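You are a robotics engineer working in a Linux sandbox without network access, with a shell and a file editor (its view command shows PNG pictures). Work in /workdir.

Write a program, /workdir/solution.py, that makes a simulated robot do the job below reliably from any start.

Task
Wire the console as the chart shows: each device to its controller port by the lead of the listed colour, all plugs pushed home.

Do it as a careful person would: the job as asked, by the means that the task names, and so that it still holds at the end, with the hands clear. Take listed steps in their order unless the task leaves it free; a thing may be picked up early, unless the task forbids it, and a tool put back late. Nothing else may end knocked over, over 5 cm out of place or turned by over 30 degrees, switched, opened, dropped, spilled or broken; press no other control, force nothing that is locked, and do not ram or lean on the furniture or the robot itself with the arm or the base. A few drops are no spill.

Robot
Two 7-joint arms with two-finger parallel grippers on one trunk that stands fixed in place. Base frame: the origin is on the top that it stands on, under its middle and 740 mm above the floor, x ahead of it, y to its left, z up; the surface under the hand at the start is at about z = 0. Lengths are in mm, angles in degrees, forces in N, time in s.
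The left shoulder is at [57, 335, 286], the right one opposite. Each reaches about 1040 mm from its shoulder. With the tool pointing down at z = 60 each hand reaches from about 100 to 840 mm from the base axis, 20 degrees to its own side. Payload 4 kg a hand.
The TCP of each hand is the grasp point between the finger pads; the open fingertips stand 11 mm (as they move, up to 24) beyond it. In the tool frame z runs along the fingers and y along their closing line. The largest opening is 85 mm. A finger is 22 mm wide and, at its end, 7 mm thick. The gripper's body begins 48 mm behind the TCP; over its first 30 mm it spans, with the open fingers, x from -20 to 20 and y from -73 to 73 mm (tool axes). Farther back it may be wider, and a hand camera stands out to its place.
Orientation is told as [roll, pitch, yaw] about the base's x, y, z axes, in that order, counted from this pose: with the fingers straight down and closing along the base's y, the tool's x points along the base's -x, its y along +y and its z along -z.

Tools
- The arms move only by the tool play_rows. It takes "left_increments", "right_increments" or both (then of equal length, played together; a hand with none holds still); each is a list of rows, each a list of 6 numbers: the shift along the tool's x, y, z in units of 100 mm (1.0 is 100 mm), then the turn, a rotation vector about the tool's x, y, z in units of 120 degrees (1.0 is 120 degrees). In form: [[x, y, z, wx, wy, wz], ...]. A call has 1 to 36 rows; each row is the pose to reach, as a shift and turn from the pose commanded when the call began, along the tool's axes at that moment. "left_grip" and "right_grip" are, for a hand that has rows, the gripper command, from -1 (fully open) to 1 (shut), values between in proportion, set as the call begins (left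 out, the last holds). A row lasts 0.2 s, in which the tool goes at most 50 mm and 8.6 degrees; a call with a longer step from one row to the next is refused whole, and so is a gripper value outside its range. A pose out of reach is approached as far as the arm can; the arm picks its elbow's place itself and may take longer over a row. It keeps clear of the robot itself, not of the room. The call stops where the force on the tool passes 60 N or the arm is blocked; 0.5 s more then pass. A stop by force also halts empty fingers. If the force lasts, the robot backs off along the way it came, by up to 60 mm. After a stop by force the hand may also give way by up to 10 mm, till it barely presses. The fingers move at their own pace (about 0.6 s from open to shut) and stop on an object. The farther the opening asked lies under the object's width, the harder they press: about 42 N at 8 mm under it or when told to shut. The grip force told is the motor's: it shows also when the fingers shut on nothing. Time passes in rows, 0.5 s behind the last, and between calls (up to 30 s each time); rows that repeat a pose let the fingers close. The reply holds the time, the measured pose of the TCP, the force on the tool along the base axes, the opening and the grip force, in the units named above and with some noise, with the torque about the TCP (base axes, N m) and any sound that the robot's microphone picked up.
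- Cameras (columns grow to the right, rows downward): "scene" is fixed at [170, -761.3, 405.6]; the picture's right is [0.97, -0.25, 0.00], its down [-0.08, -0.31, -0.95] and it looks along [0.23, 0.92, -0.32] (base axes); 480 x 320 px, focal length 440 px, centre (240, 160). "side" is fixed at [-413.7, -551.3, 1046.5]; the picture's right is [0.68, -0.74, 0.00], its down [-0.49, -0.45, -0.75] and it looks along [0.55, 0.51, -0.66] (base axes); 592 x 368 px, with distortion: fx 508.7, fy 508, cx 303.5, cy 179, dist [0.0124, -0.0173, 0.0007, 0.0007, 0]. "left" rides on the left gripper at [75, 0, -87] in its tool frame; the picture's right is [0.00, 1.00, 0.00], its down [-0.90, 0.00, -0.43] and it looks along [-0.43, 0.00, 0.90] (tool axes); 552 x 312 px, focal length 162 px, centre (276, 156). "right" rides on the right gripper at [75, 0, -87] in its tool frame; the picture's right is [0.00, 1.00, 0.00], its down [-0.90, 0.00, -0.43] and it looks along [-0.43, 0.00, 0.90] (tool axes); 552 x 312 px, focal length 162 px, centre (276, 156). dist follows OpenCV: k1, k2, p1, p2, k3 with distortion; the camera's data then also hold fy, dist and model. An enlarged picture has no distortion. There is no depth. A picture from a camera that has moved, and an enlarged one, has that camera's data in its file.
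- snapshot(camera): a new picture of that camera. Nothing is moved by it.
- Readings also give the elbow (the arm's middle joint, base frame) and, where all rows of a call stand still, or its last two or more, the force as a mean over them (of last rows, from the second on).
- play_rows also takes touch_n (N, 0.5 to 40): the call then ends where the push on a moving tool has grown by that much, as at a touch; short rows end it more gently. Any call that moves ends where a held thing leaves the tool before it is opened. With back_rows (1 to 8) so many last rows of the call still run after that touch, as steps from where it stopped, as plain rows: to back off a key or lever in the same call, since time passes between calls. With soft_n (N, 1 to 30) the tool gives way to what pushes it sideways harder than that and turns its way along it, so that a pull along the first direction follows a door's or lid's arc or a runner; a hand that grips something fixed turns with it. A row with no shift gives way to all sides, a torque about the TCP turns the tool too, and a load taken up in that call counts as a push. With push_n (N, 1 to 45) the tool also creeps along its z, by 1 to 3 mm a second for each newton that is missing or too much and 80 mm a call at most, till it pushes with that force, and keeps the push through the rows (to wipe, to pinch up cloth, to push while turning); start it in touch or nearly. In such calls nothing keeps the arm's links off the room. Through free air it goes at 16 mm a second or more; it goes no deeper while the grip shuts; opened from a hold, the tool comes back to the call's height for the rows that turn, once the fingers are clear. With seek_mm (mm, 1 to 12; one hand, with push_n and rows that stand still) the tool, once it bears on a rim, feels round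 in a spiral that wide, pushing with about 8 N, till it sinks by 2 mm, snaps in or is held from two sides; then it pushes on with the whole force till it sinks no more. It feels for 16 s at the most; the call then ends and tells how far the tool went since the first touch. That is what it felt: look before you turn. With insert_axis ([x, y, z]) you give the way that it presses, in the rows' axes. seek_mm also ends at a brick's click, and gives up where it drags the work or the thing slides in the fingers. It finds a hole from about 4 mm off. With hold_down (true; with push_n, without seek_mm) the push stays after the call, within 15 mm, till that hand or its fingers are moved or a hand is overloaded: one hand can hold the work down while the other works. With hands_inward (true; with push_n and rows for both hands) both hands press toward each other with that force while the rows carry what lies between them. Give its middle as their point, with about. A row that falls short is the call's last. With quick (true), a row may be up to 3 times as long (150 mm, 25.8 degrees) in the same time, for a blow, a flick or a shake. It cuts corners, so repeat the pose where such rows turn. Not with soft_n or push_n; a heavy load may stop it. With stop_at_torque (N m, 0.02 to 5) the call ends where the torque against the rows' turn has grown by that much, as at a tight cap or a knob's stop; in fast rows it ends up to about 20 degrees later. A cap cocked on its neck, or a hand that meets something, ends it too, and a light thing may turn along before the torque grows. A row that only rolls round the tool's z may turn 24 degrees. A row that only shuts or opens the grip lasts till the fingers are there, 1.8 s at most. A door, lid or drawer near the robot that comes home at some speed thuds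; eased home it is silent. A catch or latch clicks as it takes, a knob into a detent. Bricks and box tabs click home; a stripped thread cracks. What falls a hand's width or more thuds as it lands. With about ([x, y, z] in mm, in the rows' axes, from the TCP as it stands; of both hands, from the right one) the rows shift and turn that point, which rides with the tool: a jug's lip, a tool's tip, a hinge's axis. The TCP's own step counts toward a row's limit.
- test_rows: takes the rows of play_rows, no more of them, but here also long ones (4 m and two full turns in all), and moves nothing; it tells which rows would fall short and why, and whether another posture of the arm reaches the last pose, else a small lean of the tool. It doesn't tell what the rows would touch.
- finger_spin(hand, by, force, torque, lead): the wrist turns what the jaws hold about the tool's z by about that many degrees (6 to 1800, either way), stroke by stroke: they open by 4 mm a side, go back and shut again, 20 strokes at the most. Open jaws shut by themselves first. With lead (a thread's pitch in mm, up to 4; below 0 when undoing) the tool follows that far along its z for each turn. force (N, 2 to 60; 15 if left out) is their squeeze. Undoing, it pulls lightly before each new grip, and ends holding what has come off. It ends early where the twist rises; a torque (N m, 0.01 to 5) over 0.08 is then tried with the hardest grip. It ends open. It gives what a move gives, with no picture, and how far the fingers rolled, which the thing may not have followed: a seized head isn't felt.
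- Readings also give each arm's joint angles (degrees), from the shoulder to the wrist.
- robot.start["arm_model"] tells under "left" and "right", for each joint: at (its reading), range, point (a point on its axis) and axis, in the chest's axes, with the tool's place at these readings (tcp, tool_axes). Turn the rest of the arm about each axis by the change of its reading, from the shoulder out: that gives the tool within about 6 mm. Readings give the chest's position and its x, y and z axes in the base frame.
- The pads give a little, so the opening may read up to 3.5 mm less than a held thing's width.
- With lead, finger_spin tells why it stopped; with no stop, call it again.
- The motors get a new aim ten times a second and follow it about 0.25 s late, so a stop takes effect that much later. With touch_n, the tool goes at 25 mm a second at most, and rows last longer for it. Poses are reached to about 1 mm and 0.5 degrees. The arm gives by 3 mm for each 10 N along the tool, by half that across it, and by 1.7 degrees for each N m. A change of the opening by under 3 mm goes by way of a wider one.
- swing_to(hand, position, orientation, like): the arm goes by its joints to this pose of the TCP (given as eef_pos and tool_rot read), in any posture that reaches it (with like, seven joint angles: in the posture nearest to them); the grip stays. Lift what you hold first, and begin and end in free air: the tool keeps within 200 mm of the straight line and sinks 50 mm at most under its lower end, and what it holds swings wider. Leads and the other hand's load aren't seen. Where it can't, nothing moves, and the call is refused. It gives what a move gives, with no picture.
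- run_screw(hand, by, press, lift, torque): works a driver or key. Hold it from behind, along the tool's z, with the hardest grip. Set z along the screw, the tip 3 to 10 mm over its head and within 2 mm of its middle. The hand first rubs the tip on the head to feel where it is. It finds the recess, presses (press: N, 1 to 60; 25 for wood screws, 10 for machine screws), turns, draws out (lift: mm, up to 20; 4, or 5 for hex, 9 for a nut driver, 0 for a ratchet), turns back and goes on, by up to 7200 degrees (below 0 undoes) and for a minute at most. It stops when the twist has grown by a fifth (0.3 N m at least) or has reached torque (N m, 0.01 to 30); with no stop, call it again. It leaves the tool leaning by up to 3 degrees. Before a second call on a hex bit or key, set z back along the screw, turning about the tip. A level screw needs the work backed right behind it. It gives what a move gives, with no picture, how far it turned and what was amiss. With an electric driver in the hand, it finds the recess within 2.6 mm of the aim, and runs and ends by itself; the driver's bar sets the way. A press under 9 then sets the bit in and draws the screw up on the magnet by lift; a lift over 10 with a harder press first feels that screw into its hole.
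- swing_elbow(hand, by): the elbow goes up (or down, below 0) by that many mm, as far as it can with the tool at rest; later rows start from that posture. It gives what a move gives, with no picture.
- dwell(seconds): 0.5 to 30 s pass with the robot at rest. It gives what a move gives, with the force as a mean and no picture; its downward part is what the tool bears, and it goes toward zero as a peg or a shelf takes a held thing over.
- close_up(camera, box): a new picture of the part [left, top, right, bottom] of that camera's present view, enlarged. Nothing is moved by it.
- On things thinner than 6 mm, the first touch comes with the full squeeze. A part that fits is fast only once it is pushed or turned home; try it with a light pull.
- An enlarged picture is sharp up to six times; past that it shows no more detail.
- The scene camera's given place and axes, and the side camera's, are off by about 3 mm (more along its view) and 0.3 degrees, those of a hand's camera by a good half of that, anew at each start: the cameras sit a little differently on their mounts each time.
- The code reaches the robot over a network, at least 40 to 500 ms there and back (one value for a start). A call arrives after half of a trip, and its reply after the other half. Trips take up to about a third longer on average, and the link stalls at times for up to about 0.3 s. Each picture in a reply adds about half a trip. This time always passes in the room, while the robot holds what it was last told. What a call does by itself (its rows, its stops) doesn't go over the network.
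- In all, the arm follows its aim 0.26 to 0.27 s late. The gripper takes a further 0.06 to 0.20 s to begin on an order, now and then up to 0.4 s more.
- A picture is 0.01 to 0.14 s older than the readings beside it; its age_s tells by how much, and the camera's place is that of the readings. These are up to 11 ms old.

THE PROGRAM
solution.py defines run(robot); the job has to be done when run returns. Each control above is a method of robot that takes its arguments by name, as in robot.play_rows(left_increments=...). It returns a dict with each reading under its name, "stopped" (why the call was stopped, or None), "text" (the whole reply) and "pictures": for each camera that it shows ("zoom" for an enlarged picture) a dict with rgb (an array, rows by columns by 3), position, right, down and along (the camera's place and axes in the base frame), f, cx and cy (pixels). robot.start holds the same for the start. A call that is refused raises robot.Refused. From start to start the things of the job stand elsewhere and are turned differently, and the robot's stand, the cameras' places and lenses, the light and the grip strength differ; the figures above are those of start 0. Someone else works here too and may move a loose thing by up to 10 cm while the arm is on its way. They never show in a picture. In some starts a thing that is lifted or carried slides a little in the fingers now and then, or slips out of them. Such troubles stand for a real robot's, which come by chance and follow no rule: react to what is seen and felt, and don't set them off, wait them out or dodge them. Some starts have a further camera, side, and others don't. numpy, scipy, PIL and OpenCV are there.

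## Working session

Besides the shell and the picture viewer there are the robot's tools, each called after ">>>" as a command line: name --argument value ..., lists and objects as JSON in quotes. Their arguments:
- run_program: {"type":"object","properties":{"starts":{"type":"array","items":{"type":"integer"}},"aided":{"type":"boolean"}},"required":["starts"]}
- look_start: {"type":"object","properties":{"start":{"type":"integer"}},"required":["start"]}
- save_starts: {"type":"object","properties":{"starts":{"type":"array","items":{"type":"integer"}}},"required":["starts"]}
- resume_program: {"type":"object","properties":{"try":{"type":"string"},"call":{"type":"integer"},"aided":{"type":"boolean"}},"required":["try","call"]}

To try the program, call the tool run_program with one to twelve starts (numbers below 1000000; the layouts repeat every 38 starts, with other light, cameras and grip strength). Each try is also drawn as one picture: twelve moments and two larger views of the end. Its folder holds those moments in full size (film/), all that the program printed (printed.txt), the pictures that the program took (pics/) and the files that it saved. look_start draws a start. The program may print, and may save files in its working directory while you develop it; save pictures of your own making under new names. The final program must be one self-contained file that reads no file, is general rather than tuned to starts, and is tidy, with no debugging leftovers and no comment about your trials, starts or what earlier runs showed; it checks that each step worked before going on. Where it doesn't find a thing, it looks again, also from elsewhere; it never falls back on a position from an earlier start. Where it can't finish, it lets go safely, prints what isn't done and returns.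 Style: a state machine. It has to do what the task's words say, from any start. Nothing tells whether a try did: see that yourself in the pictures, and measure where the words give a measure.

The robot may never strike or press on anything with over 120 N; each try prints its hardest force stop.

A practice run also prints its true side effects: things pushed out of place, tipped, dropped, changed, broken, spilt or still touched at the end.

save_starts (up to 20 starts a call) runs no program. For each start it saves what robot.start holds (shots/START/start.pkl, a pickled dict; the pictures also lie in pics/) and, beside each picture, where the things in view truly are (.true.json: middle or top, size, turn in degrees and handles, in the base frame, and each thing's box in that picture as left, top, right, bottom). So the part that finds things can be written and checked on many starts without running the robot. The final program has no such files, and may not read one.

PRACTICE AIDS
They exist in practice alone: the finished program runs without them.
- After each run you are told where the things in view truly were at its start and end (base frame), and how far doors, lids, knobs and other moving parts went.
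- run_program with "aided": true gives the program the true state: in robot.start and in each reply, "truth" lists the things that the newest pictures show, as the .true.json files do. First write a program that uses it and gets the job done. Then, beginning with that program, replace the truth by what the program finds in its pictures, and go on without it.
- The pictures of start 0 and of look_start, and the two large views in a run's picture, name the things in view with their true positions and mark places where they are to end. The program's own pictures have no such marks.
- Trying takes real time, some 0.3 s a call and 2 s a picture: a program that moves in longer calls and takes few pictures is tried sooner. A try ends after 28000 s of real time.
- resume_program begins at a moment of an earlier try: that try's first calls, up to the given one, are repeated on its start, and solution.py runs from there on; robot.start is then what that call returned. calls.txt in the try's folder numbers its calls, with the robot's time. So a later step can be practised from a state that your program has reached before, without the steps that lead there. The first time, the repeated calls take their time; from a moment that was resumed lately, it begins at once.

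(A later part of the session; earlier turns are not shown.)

View /workdir/view/a.png

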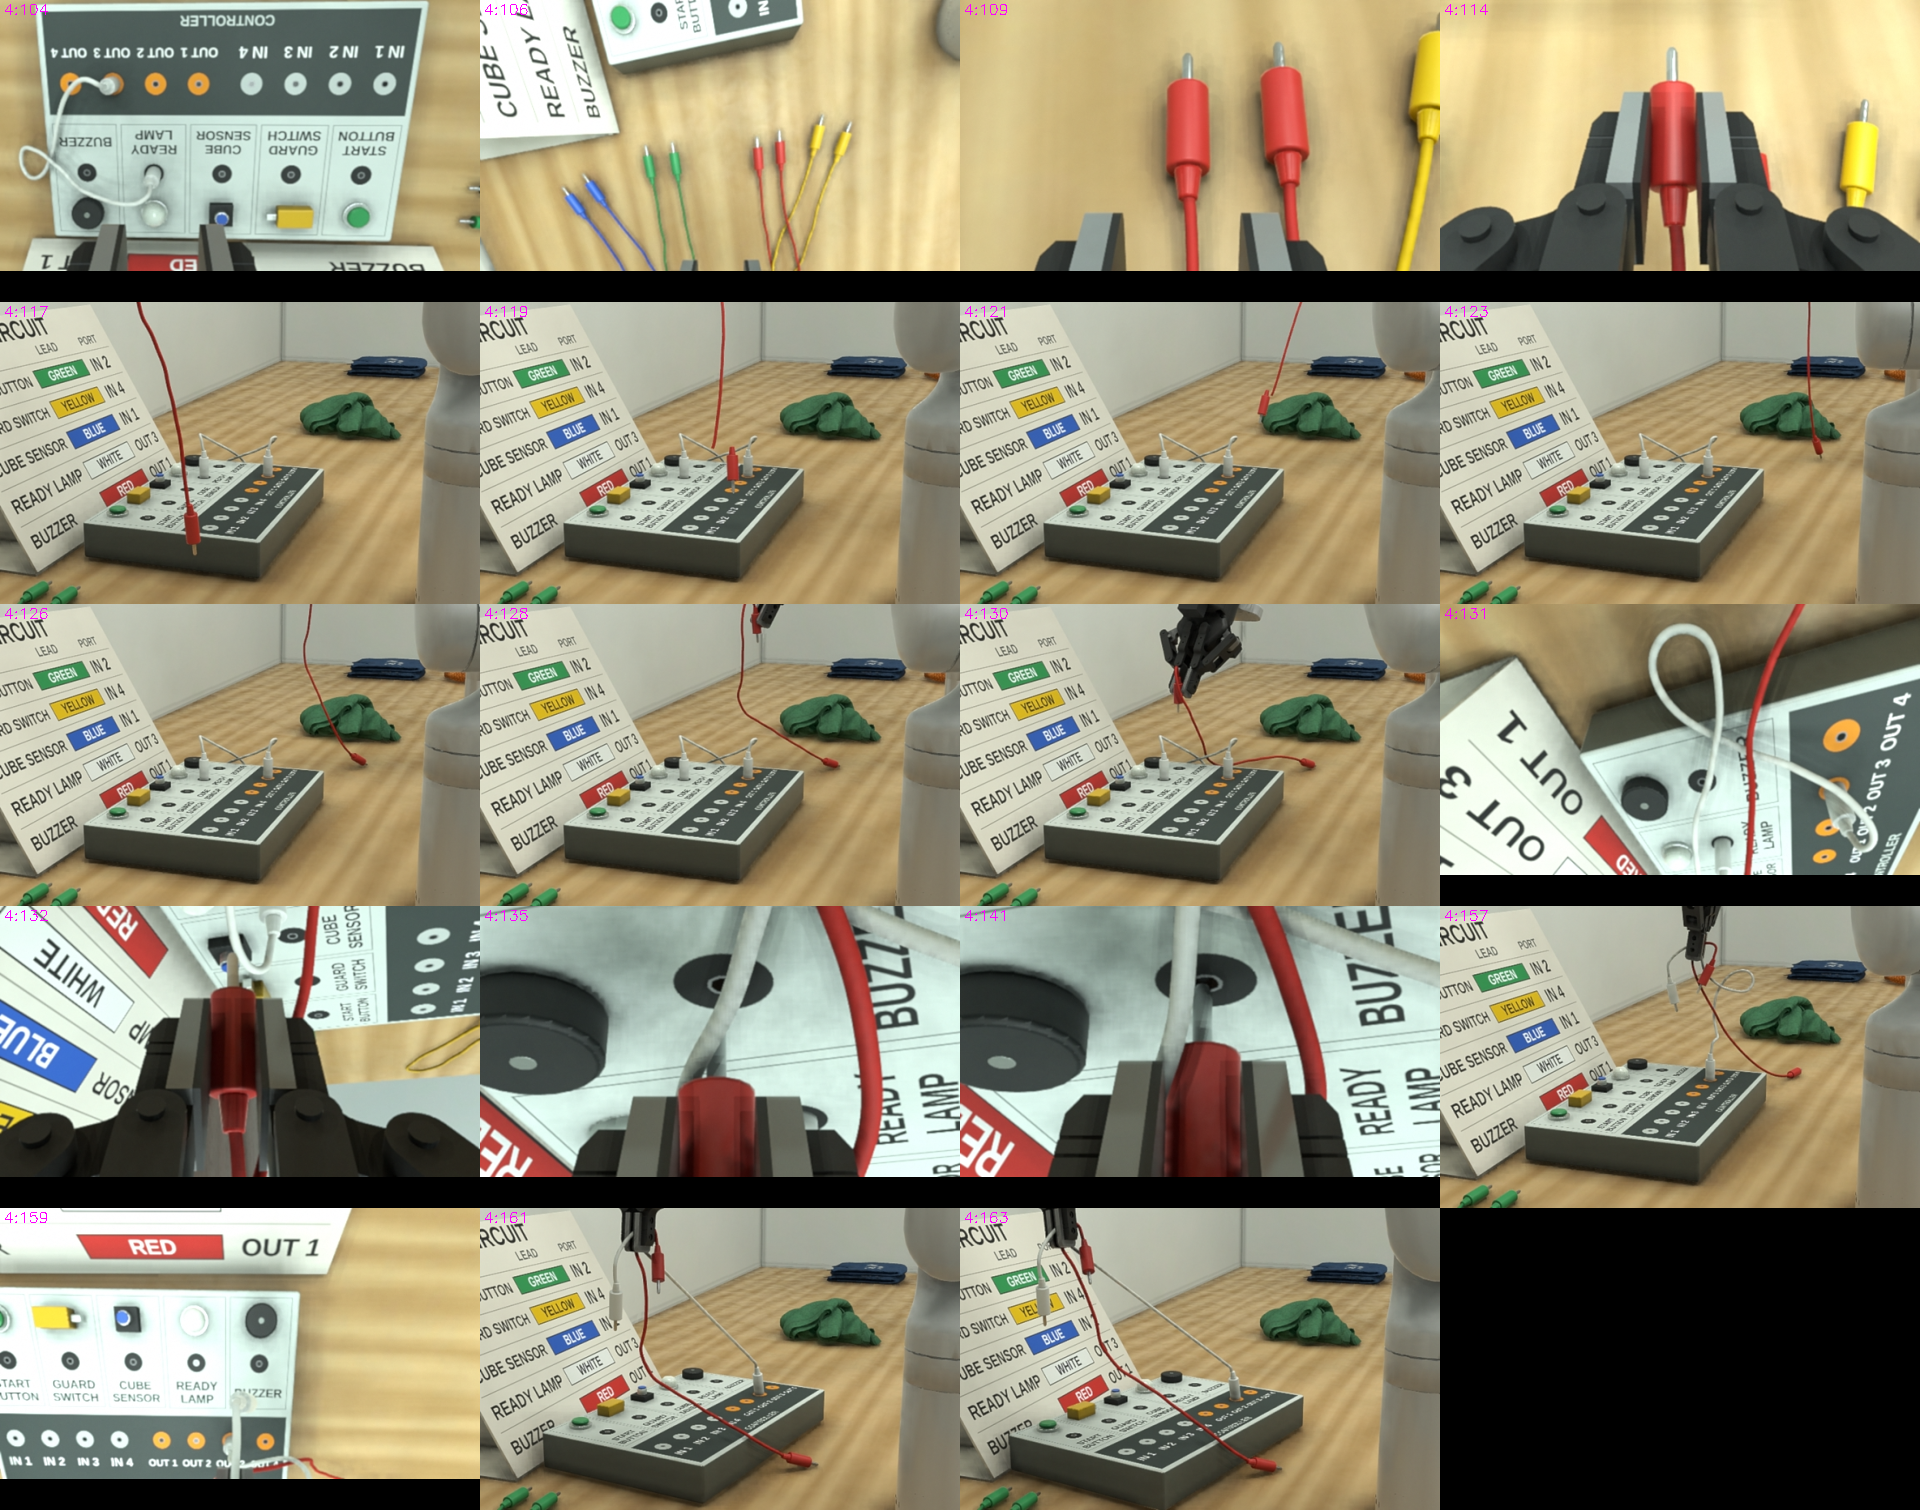

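```bash
cd /workdir; ls; ls dev dev/src; wc -l dev/src/*
```

```text
dev
pics
runs
shots
solution.py
start0
view
dev:
at.py
base.py
brief.sh
build.sh
exp1.py
exp2.py
feas.py
gather.py
held_set.py
kin.py
lib.py
meas.py
meas2.py
meas3.py
meas4.py
meas5.py
mont.py
pick.py
pp.py
replay.py
showlog.py
showpics.py
sol.py
src
src_v1
src_v2
t_cal.py
t_ch.py
t_col.py
t_con.py
t_held.py
t_ins.py
t_map.py
t_pl.py
t_pl2.py
t_plan.py
t_r.py
t_r2.py
t_tab.py
t_touch.py
t_x.py
wrap.py

dev/src:
a_core.py
b_motion.py
c_view.py
d_console.py
e_chart.py
f_plugs.py
f_table.py
g_plan.py
h_job.py
  359 dev/src/a_core.py
  184 dev/src/b_motion.py
  110 dev/src/c_view.py
   94 dev/src/d_console.py
  102 dev/src/e_chart.py
  129 dev/src/f_plugs.py
   26 dev/src/f_table.py
  261 dev/src/g_plan.py
  467 dev/src/h_job.py
 1732 total
```

```bash
cd /workdir; cat dev/src/a_core.py dev/src/b_motion.py
```

```text
"""Wires the console as its chart shows.

The left hand does the work and the looking; the right arm is parked out of its way. A plug is
taken at a slant from behind, so that a quarter turn of the hand stands it over its socket with the
pin in full view of the hand camera. A plug that can't be taken like that is first laid down anew.
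Lengths are in mm and angles in degrees, in the base frame unless a name says otherwise.
"""
import copy
import itertools
import re
import warnings
from dataclasses import dataclass
from functools import cached_property

import cv2
import numpy as np
from scipy.optimize import least_squares, linear_sum_assignment, minimize
from scipy.spatial.transform import Rotation

warnings.filterwarnings("ignore", "Gimbal lock")

UP = np.array([0.0, 0.0, 1.0])
TOOL_DOWN = np.diag([-1.0, 1.0, -1.0])

# The console, in its own frame: x along the rows, y from the ports to the devices.
DECK = 45.4
CONSOLE_HALF = np.array([160.0, 105.0])
RING = 9.0
PORTS = {f"{kind} {n + 1}": (first + 37.0 * n, -40.0)
         for kind, first in (("IN", -133.5), ("OUT", 22.5)) for n in range(4)}
DEVICES = {name: (62.0 * (n - 2), 40.0) for n, name in
           enumerate(("START BUTTON", "GUARD SWITCH", "CUBE SENSOR", "READY LAMP", "BUZZER"))}
SOCKETS = {**PORTS, **DEVICES}

# The chart, in its own frame: x to the right along its foot, y toward its back.
CARD_HALF, CARD_HEIGHT, CARD_LEAN, STAND_DEPTH = 210.0, 302.0, np.radians(29.0), 193.0
CARD_ROWS = 209.5 - 44.7 * np.arange(5)
SWATCH = (-23.0, 108.0)

# A plug, along its axis from its middle toward the pin.
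TIP, FACE, REAR, TAIL, RADIUS = 25.5, 11.5, -16.5, -25.5, 6.5
CORD = 390.0
COLOURS = ("red", "yellow", "green", "blue", "white")

# The hand, in the tool frame.
FINGERTIP, PAD_HALF = 24.0, 11.0
CAMERA_AT = np.array([75.0, 0.0, -87.0])
CAMERA_AXES = np.array([[0, 1, 0], [-0.9031, 0, -0.4294], [-0.4294, 0, 0.9031]]).T
OPEN, AJAR = 26.0, 20.0


class Setback(Exception):
    """A step didn't work; the job goes on from a new look."""


# ---------------------------------------------------------------- geometry

def unit(v):
    v = np.asarray(v, float)
    return v / np.maximum(np.linalg.norm(v, axis=-1, keepdims=True), 1e-9)


def heading(azimuth, pitch=0.0):
    a, p = np.broadcast_arrays(np.radians(azimuth), np.radians(pitch))
    return np.stack([np.cos(a) * np.cos(p), np.sin(a) * np.cos(p), np.sin(p)], -1)


def azimuth_of(v):
    return np.degrees(np.arctan2(v[..., 1], v[..., 0]))


def angle_between(a, b):
    return np.degrees(np.arccos(np.clip((unit(a) * unit(b)).sum(-1), -1, 1)))


def frame(x, z):
    """Axes with this z and an x as near as may be to the given one."""
    z = unit(z)
    x = unit(x - z * (x * z).sum(-1, keepdims=True))
    x, z = np.broadcast_arrays(x, z)
    return np.stack([x, np.cross(z, x), z], -1)


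def grid(*axes):
    return np.stack(np.meshgrid(*axes, indexing="ij"), -1).reshape(-1, len(axes)).astype(float)


def ramp(x, low, high):
    return np.clip((x - low) / (high - low), 0, 1)


def box_distance(points, low, high):
    out = np.maximum(low - points, points - high)
    return np.linalg.norm(np.maximum(out, 0), axis=-1) + np.minimum(out.max(-1), 0)


def segment_distance(points, a, b):
    along = b - a
    t = ((points - a) * along).sum(-1, keepdims=True) / (along * along).sum(-1, keepdims=True)
    return np.linalg.norm(points - a - np.clip(t, 0, 1) * along, axis=-1)


@dataclass
class Place:
    """Where a thing stands on the table."""
    x: float
    y: float
    yaw: float

    @property
    def axes(self):
        return frame(heading(self.yaw), UP)

    def to_base(self, points):
        return np.asarray(points, float) @ self.axes.T + [self.x, self.y, 0]

    def to_own(self, points):
        return (np.asarray(points, float) - [self.x, self.y, 0]) @ self.axes

    def apart(self, other):
        """How far the ends of the console are from where they would be at the other place."""
        ends = np.outer((-1, 1), [CONSOLE_HALF[0], 0, 0])
        return np.linalg.norm(self.to_base(ends) - other.to_base(ends), axis=1).max()


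@dataclass(eq=False)
class Plug:
    """A plug's middle and the way its pin points."""
    middle: np.ndarray
    axis: np.ndarray

    def at(self, along):
        return self.middle + np.multiply.outer(along, self.axis)

    def __getitem__(self, index):
        return Plug(self.middle[index], self.axis[index])

    def turned(self, angle):
        return Plug(self.middle, heading(azimuth_of(self.axis) + angle))

    def to_base(self, position, axes):
        return Plug(position + axes @ self.middle, axes @ self.axis)

    def to_tool(self, position, axes):
        return Plug((self.middle - position) @ axes, self.axis @ axes)

    def balls(self):
        along = np.array([22.0, 16.0, 6.0, -2.5, -11.0, -21.0])
        return np.c_[self.at(along), [2.5, 2.5, RADIUS, RADIUS, RADIUS, 3.5]]


# ---------------------------------------------------------------- the arm and what is in its way

class Arm:
    """Kinematics of a seven-joint arm, for many postures at once."""

    def __init__(self, start, hand):
        model = start["arm_model"][hand]
        chest, turn = np.array(start["chest position"]), np.array(start["chest axes"]).T
        points = np.vstack([model["point"], model["tcp"]]) @ turn.T + chest
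        axes = unit(np.array(model["axis"]) @ turn.T)
        tool = turn @ np.array(model["tool_axes"]).T
        for j, angle in enumerate(model["at"]):
            back = Rotation.from_rotvec(-angle * axes[j], degrees=True).as_matrix()
            points[j + 1:] = points[j] + (points[j + 1:] - points[j]) @ back.T
            axes[j + 1:] = axes[j + 1:] @ back.T
            tool = back @ tool
        self.points, self.axes, self.tool = points, axes, Rotation.from_matrix(tool).as_matrix()
        self.low, self.high = np.array(model["range"]).T
        self.signs = np.round(axes[np.arange(7), [2, 1, 2, 1, 2, 1, 2]])
        self.shoulder = np.array([points[0, 0], points[0, 1], points[1, 2]])
        self.upper, self.fore, self.hand = np.diff(points[[1, 3, 5, 7], 2])
        self.crosses = np.cross(axes[:, None], np.eye(3)).transpose(0, 2, 1)

    def forward(self, q):
        """TCP, tool axes, joint points and joint axes of each posture."""
        q = np.radians(np.atleast_2d(q))
        turn = np.broadcast_to(np.eye(3), (len(q), 3, 3))
        point = np.broadcast_to(self.points[0], (len(q), 3))
        points, axes = [], []
        for j, cross in enumerate(self.crosses):
            points.append(point)
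            axes.append(turn @ self.axes[j])
            angle = q[:, j, None, None]
            turn = turn @ (np.eye(3) + np.sin(angle) * cross + (1 - np.cos(angle)) * (cross @ cross))
            point = point + turn @ (self.points[j + 1] - self.points[j])
        return point, turn @ self.tool, np.stack(points, 1), np.stack(axes, 1)

    def margin(self, q):
        return np.minimum(q - self.low, self.high - q).min(-1)

    def refine(self, q, position, axes=None, steps=3):
        """The postures nearest to q that reach the pose, or the position alone."""
        q = np.array(np.atleast_2d(q), float)
        for _ in range(steps):
            tcp, tool, points, joint_axes = self.forward(q)
            error = (position - tcp) / 300
            jacobian = np.cross(joint_axes, tcp[:, None] - points) / 300
            ease = np.ones(q.shape + (1,))
            if axes is None:
                ease = ramp(np.minimum(q - self.low, self.high - q), 4, 40)[..., None]
            else:
                turn = Rotation.from_matrix(axes @ tool.transpose(0, 2, 1)).as_rotvec()
                error = np.hstack([error, turn])
                jacobian = np.concatenate([jacobian, joint_axes], 2)
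            normal = jacobian.transpose(0, 2, 1) @ (ease * jacobian) + 1e-4 * np.eye(error.shape[1])
            q += np.degrees(((ease * jacobian) @ np.linalg.solve(normal, error[..., None]))[..., 0]).clip(-40, 40)
            if axes is None:
                q = q.clip(self.low + 8, self.high - 8)
        return q

    def slack(self, position, axes):
        """How far within its reach the wrist is at each pose."""
        span = np.linalg.norm(position - axes[..., 2] * self.hand - self.shoulder, axis=-1)
        return np.minimum(span - 255, self.upper + self.fore - 12 - span)

    def postures(self, position, axes):
        """Postures that reach a pose, over the elbow's places and both ways to bend the wrist."""
        if self.slack(position, axes) < 0:
            return np.zeros((0, 7))
        reach = position - axes[:, 2] * self.hand - self.shoulder
        span = np.linalg.norm(reach)
        line = frame(UP, reach)
        ahead = (self.upper ** 2 - self.fore ** 2 + span ** 2) / (2 * span)
        swivel = heading(np.arange(-100, 101, 10)) * np.sqrt(self.upper ** 2 - ahead ** 2)
        elbow = (swivel + ahead * UP) @ line.T
        hinge = np.cross(elbow, reach - elbow)
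        upper, fore = (frame(np.cross(hinge, link), link) for link in (elbow, reach - elbow))
        shoulder = Rotation.from_matrix(upper).as_euler("ZYZ", degrees=True)
        wrist = Rotation.from_matrix(fore.transpose(0, 2, 1) @ axes @ self.tool.T).as_euler("ZYZ", degrees=True)
        bend = angle_between(elbow, reach - elbow)[:, None]
        q = np.vstack([np.hstack([shoulder, bend, way]) for way in (wrist, wrist * [1, -1, 1] + [180, 0, 180])])
        q = (q * self.signs + 180) % 360 - 180
        q = q[self.margin(q) > 0]
        if len(q):
            q = self.refine(q, position, axes)
            q = q[(np.linalg.norm(self.forward(q)[0] - position, axis=1) < 1) & (self.margin(q) > 5)]
        return q


def hand_boxes(width):
    """The half of the hand at y > 0 as boxes (low corner, high corner); the fingers come first."""
    y = width / 2
    return np.array([
        [[-PAD_HALF, y, -14], [PAD_HALF, y + 7, FINGERTIP]],
        [[-PAD_HALF, y + 7, -14], [PAD_HALF, y + 13.5, 17]],
        [[-14, y, -35], [14, y + 36, -14]],
        [[-18, y, -50], [18, y + 48, -35]],
        [[-20, 0, -100], [20, 68, -50]],
        [[-55, 0, -125], [-32, 20, -82]],
        [[64, 0, -121], [96, 15, -88]],
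        [[37, 0, -170], [78, 47, -135]],
        [[-38, 0, -200], [38, 38, -100]]], float)


def hand_points(width, boxes=slice(None)):
    corners = np.array([c for box in hand_boxes(width)[boxes] for c in itertools.product(*box.T)])
    return np.unique(np.vstack([corners, corners * [1, -1, 1]]), axis=0)


class Room:
    """What the left arm has to keep clear of."""
    MAST = [((0, 0, 0), (0, 0, 60), 58), ((-100, 0, 100), (55, 0, 100), 35),
            ((-10, 0, 100), (-125, 0, 620), 30), ((-125, 0, 620), (-125, 0, 1200), 35)]

    def __init__(self):
        self.console = self.chart = self.wall = None
        self.posts = [(np.array(a, float), np.array(b, float), r) for a, b, r in self.MAST]
        self.standing = {}
        self.lying = []

    def socket(self, name):
        return self.console.to_base([*SOCKETS[name], DECK])

    def seated(self, name):
        return Plug(self.socket(name) + FACE * UP, -UP)

    def on_console(self, points, rim=0.0):
        return (np.abs(self.console.to_own(points)[..., :2]) < CONSOLE_HALF + rim).all(-1)

    def ground(self, points):
        return np.where(self.on_console(points), DECK, 0.0)

    def to_ground(self, points):
        """Distance to the table and the console's case."""
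        gap = points[..., 2]
        if self.console:
            case = box_distance(self.console.to_own(points), np.r_[-CONSOLE_HALF, -50], np.r_[CONSOLE_HALF, DECK])
            gap = np.minimum(gap, case)
        return gap

    def to_things(self, points):
        """Distance to the chart and the robot's own posts."""
        gap = np.min([segment_distance(points, a, b) - r for a, b, r in self.posts], 0)
        if not self.chart:
            return np.minimum(gap, points[..., 2] - CARD_HEIGHT)
        x, y, z = np.moveaxis(self.chart.to_own(points), -1, 0)
        sides = np.stack([np.abs(x) - CARD_HALF, np.maximum.reduce([
            z * np.sin(CARD_LEAN) - (y + 3) * np.cos(CARD_LEAN), z - CARD_HEIGHT * np.cos(CARD_LEAN), y - STAND_DEPTH])], -1)
        return np.minimum(gap, np.linalg.norm(np.maximum(sides, 0), axis=-1) + np.minimum(sides.max(-1), 0))

    def to_furniture(self, points):
        """Distance to those things and to the wall behind the chart."""
        gap = self.to_things(points)
        return np.minimum(gap, -self.wall.to_own(points)[..., 1]) if self.wall else gap

    def fixed_balls(self):
        """The devices and the standing plugs, as rows of centre and radius."""
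        if not self.console:
            return np.zeros((0, 4))
        tops = np.array([[x + dx, 82 + dy, DECK + 8] for x, _ in DEVICES.values() for dx, dy in grid((-9, 9), (-6, 6))])
        devices = np.c_[self.console.to_base(tops), np.full(len(tops), 10.0)]
        return np.vstack([devices] + [self.seated(name).balls() for name in self.standing])

    def balls(self):
        return np.vstack([self.fixed_balls()] + [plug.balls() - [0, 0, 0, 2] for plug in self.lying])

    def arches(self):
        """Where the cords rise from the standing plugs."""
        return np.array([[*self.socket(name) + 50 * UP, 30] for name in self.standing]).reshape(-1, 4)


def hand_to_balls(positions, axes, width, balls):
    """For each pose, the hand's least distance to the balls."""
    if not len(balls):
        return np.full(len(positions), 1000.0)
    local = (balls[:, :3] - positions[:, None]) @ axes
    local[..., 1] = np.abs(local[..., 1])
    boxes = hand_boxes(width)
    return (box_distance(local[:, :, None], boxes[:, 0], boxes[:, 1]).min(2) - balls[:, 3]).min(1)


def placed(points, positions, axes):
    return positions[:, None] + points @ axes.transpose(0, 2, 1)


def hand_fits(room, positions, axes, width):
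    """Clearance of the hand at work in each pose: the fingertips may come within 1 mm of the ground."""
    axes = np.broadcast_to(axes, (len(positions), 3, 3))
    tips, rest = (placed(hand_points(width, part), positions, axes) for part in (slice(2), slice(2, None)))
    edges = placed(grid((-PAD_HALF, PAD_HALF), (-width / 2 - 7, 0, width / 2 + 7), (-7, 0, 8, 16)), positions, axes)
    gap = np.minimum.reduce([room.to_ground(rest).min(1) - 5, room.to_furniture(rest).min(1) - 12,
                             room.to_furniture(tips).min(1) - 5, room.to_ground(edges).min(1) + 4,
                             hand_to_balls(positions, axes, width, room.balls())])
    return np.where(room.to_ground(tips).min(1) > 0.8, gap, -1.0)


def links_gap(room, arm, q):
    """Clearance of the arm's links from the room, and of its hand from the arm itself."""
    tcp, _, joints, _ = arm.forward(q)
    elbow, wrist = joints[:, 3, None], joints[:, 5, None]
    share = np.linspace(0, 1, 6)[:, None]
    upper = elbow + share[:3] * (arm.shoulder - elbow)
    lower = np.concatenate([elbow + share * (wrist - elbow), wrist + 0.55 * share * (tcp[:, None] - wrist)], 1)
    links = np.concatenate([upper, lower], 1)
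    hand = wrist + share * (tcp[:, None] - wrist)
    to_balls = np.linalg.norm(links[:, :, None] - room.balls()[:, :3], axis=-1).min((1, 2), initial=1000)
    return np.minimum.reduce([room.to_furniture(links).min(1) - 50, room.to_ground(links).min(1) - 52, to_balls - 55,
                              segment_distance(hand, arm.shoulder, elbow).min(1) - 125])


# ---------------------------------------------------------------- moving

@dataclass
class Load:
    """A plug in the hand (tool frame), and the point that its cord is tied to, if any."""
    plug: Plug
    anchor: np.ndarray = None


class Hand:
    """One arm: its readings, its straight moves and its swings between postures."""

    def __init__(self, robot, side, room):
        self.robot, self.side, self.room = robot, side, room
        self.arm = Arm(robot.start, side)
        self.reply = robot.start
        self.aim = self.pose
        self.load = None
        self.dice = np.random.default_rng(0)

    def reading(self, name):
        return np.array(self.reply[f"{self.side}_{name}"], float)

    @property
    def pose(self):
        turn = Rotation.from_euler("xyz", self.reading("tool_rot"), degrees=True)
        return self.reading("eef_pos"), turn.as_matrix() @ TOOL_DOWN

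    @property
    def joints(self):
        return self.reading("joint angles")

    @property
    def width(self):
        return float(self.reading("grip_width"))

    def heard(self, sound):
        return bool(re.search(rf"heard:.*{sound}", self.reply["text"]))

    def line(self, *goals, axes=None, width=None, step=40.0, **options):
        """Goes straight through the positions; tells whether it got to the last one."""
        origin, start_axes = self.aim
        axes = start_axes if axes is None else axes
        turn = Rotation.from_matrix(start_axes.T @ axes).as_rotvec(degrees=True)
        path, last = [], origin
        for goal in goals:
            count = int(np.ceil(max(np.linalg.norm(goal - last) / step, np.linalg.norm(turn) / 8, 1)))
            path += list(np.linspace(last, goal, count + 1)[1:])
            last = goal
        turning = max(np.ceil(np.linalg.norm(turn) / 8), 1)
        rows = [[*((p - origin) @ start_axes / 100), *(turn / 120 * min((i + 1) / turning, 1))]
                for i, p in enumerate(path)]
        options[f"{self.side}_increments"] = np.array(rows).tolist()
        if width is not None:
            options[f"{self.side}_grip"] = 1 - 2 * width / 85
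        try:
            self.reply = self.robot.play_rows(**options)
        except self.robot.Refused as refusal:
            raise Setback(f"a move was refused: {refusal}") from None
        arrived = not self.reply["stopped"] and np.linalg.norm(self.pose[0] - last) < 6
        self.aim = (np.array(last, float), axes) if arrived and "push_n" not in options else self.pose
        return arrived

    def grip(self, width):
        self.line(self.aim[0], width=width)

    def swing(self, q):
        position, axes = (x[0] for x in self.arm.forward(q)[:2])
        angles = Rotation.from_matrix(axes @ TOOL_DOWN).as_euler("xyz", degrees=True)
        try:
            self.reply = self.robot.swing_to(hand=self.side, position=position.tolist(),
                                             orientation=angles.tolist(), like=q.tolist())
        except self.robot.Refused:
            return False
        arrived = not self.reply["stopped"] and np.linalg.norm(self.pose[0] - position) < 6
        self.aim = (position, axes) if arrived else self.pose
        if not arrived:
            raise Setback(f"a swing ended early: {self.reply['stopped']}")
        return True

    def gap(self, q):
        """Clearance of the whole arm, with what it holds, in each posture."""
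        tcp, tool = self.arm.forward(q)[:2]
        points = hand_points(OPEN)
        if self.load:
            points = np.vstack([points, self.load.plug.at(TIP)])
        points = placed(points, tcp, tool)
        balls = np.vstack([self.room.balls(), self.room.arches()])
        return np.minimum.reduce([self.room.to_ground(points).min(1) - 10, self.room.to_furniture(points).min(1),
                                  hand_to_balls(tcp, tool, OPEN, balls), links_gap(self.room, self.arm, q)])

    def passable(self, vias):
        """Whether swings through these postures stay clear, near their straight lines and within the cord's reach."""
        legs = [np.linspace(a, b, int(np.abs(b - a).max() / 4) + 3) for a, b in zip(vias, vias[1:])]
        if self.arm.margin(vias[1:]).min() < 4:
            return False
        tracks = [self.arm.forward(leg)[0] for leg in legs]
        for tcp in tracks:
            if (segment_distance(tcp, tcp[0], tcp[-1] + 1e-3).max() > (60 if self.load else 150)
                    or tcp[:, 2].min() < min(tcp[0, 2], tcp[-1, 2]) - 35):
                return False
        tcp = np.vstack(tracks)
        if self.load and self.load.anchor is not None:
            stretch = np.linalg.norm(tcp - self.load.anchor, axis=1)
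            if stretch.max() > max(0.8 * CORD, stretch[0] + 5, stretch[-1] + 5):
                return False
        gap = self.gap(np.vstack(legs))
        near_ends = [gap[end] - 3 + 0.1 * np.linalg.norm(tcp - tcp[end], axis=1) for end in (0, -1)]
        return bool((gap >= np.minimum(np.minimum(*near_ends), 25)).all())

    def route(self, goal, stray):
        """The postures to swing through, the goal among them, or None. With stray, the ways tried vary by chance."""
        ends = self.arm.forward([self.joints, goal])[0]
        shapes = [(1, 0), (2, 0), (2, 50), (3, 30), (3, 90), (4, 60), (4, 160)]
        for count, rise in [(3, 60), (4, 120), (5, 30), (6, 200)] if stray else shapes:
            vias = np.linspace(self.joints, goal, count + 1)
            if count > 1:
                chance = stray * self.dice.normal(size=10)
                track = np.linspace(*ends, count + 1)[1:-1] + rise * UP + 40 * chance[7:]
                vias[1:-1] = self.arm.refine(vias[1:-1] + 12 * chance[:7], track, steps=6)
            if self.passable(vias):
                return vias[1:]
        return None

    def travel(self, goals):
        """Goes to the first of the postures that there is a way to, and returns its index."""
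        for stray in (0, 0.5, 1, 1, 1.5, 2):
            for index, goal in enumerate(goals):
                vias = self.route(goal, stray)
                if vias is not None and all(self.swing(q) for q in vias):
                    return index
        raise Setback("there is no free way for the arm")

    def strain(self, q):
        """How awkward each posture is, in the units of joint travel."""
        return (6 * np.maximum(22 - self.arm.margin(q), 0) + 4 * np.maximum(20 - np.abs(q[:, 5]), 0)
                + 0.8 * np.maximum(np.abs(q[:, 2]) - 35, 0)
                + 1.5 * np.maximum(70 - links_gap(self.room, self.arm, q), 0))

    def stances(self, position, axes, shifts=()):
        """Postures at a pose from which straight moves by each of the shifts are free."""
        q = self.arm.postures(position, axes)
        if len(q):
            q = q[links_gap(self.room, self.arm, q) > 8]
        for shift in shifts:
            if len(q):
                there = self.arm.refine(q, position + shift, axes, steps=4)
                q = q[(self.arm.margin(there) > 6) & (links_gap(self.room, self.arm, there) > 3)
                      & (np.abs(there - q).max(1) < 45)
                      & (np.linalg.norm(self.arm.forward(there)[0] - position - shift, axis=1) < 1)]
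        return q

    def stances_to_look(self, eye, points, across=None):
        """Postures, best first, that have the camera at the eye and the points in clear view.

        With across, those come first in which the picture's right points that way.
        """
        sight = unit(unit(points - eye).mean(0))
        found, costs = [np.zeros((0, 7))], [np.zeros(0)]
        for azimuth, dip in grid(np.arange(0, 360, 20), (-0.15, -0.4)):
            axes = frame(heading(azimuth) + 0.01 * UP, sight) @ frame(np.array([1.0, 0, 0]), np.array([dip, 0, 1])).T
            hidden = 1 - in_clear_view((points - eye) @ axes @ CAMERA_AXES).mean()
            q = self.arm.postures(eye - axes @ CAMERA_AT, axes) if hidden < 0.5 else []
            if len(q):
                found.append(q)
                askew = 0 if across is None else angle_between(axes[:, 1], across)
                costs.append(1500 * hidden + 3 * askew + joint_travel(q, self.joints))
        q, cost = np.vstack(found), np.concatenate(costs)
        if not len(q):
            return q
        order = np.argsort(cost + self.strain(q))
        return q[order[self.gap(q)[order] > 20]]


def in_clear_view(local):
    """Whether points, in the camera's frame, are in its picture and not behind the fingers."""
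    x, y = np.moveaxis(local[..., :2] / np.maximum(local[..., 2:], 1.0), -1, 0)
    return (np.abs(x) < 1.68) & (np.abs(y) < 0.94) & (y < 0.055 + 0.42 * np.maximum(np.abs(x) - 0.22, 0))


def joint_travel(a, b):
    return np.linalg.norm((a - b) * [1, 1, 0.7, 1, 0.8, 1, 0.8], axis=-1)
```

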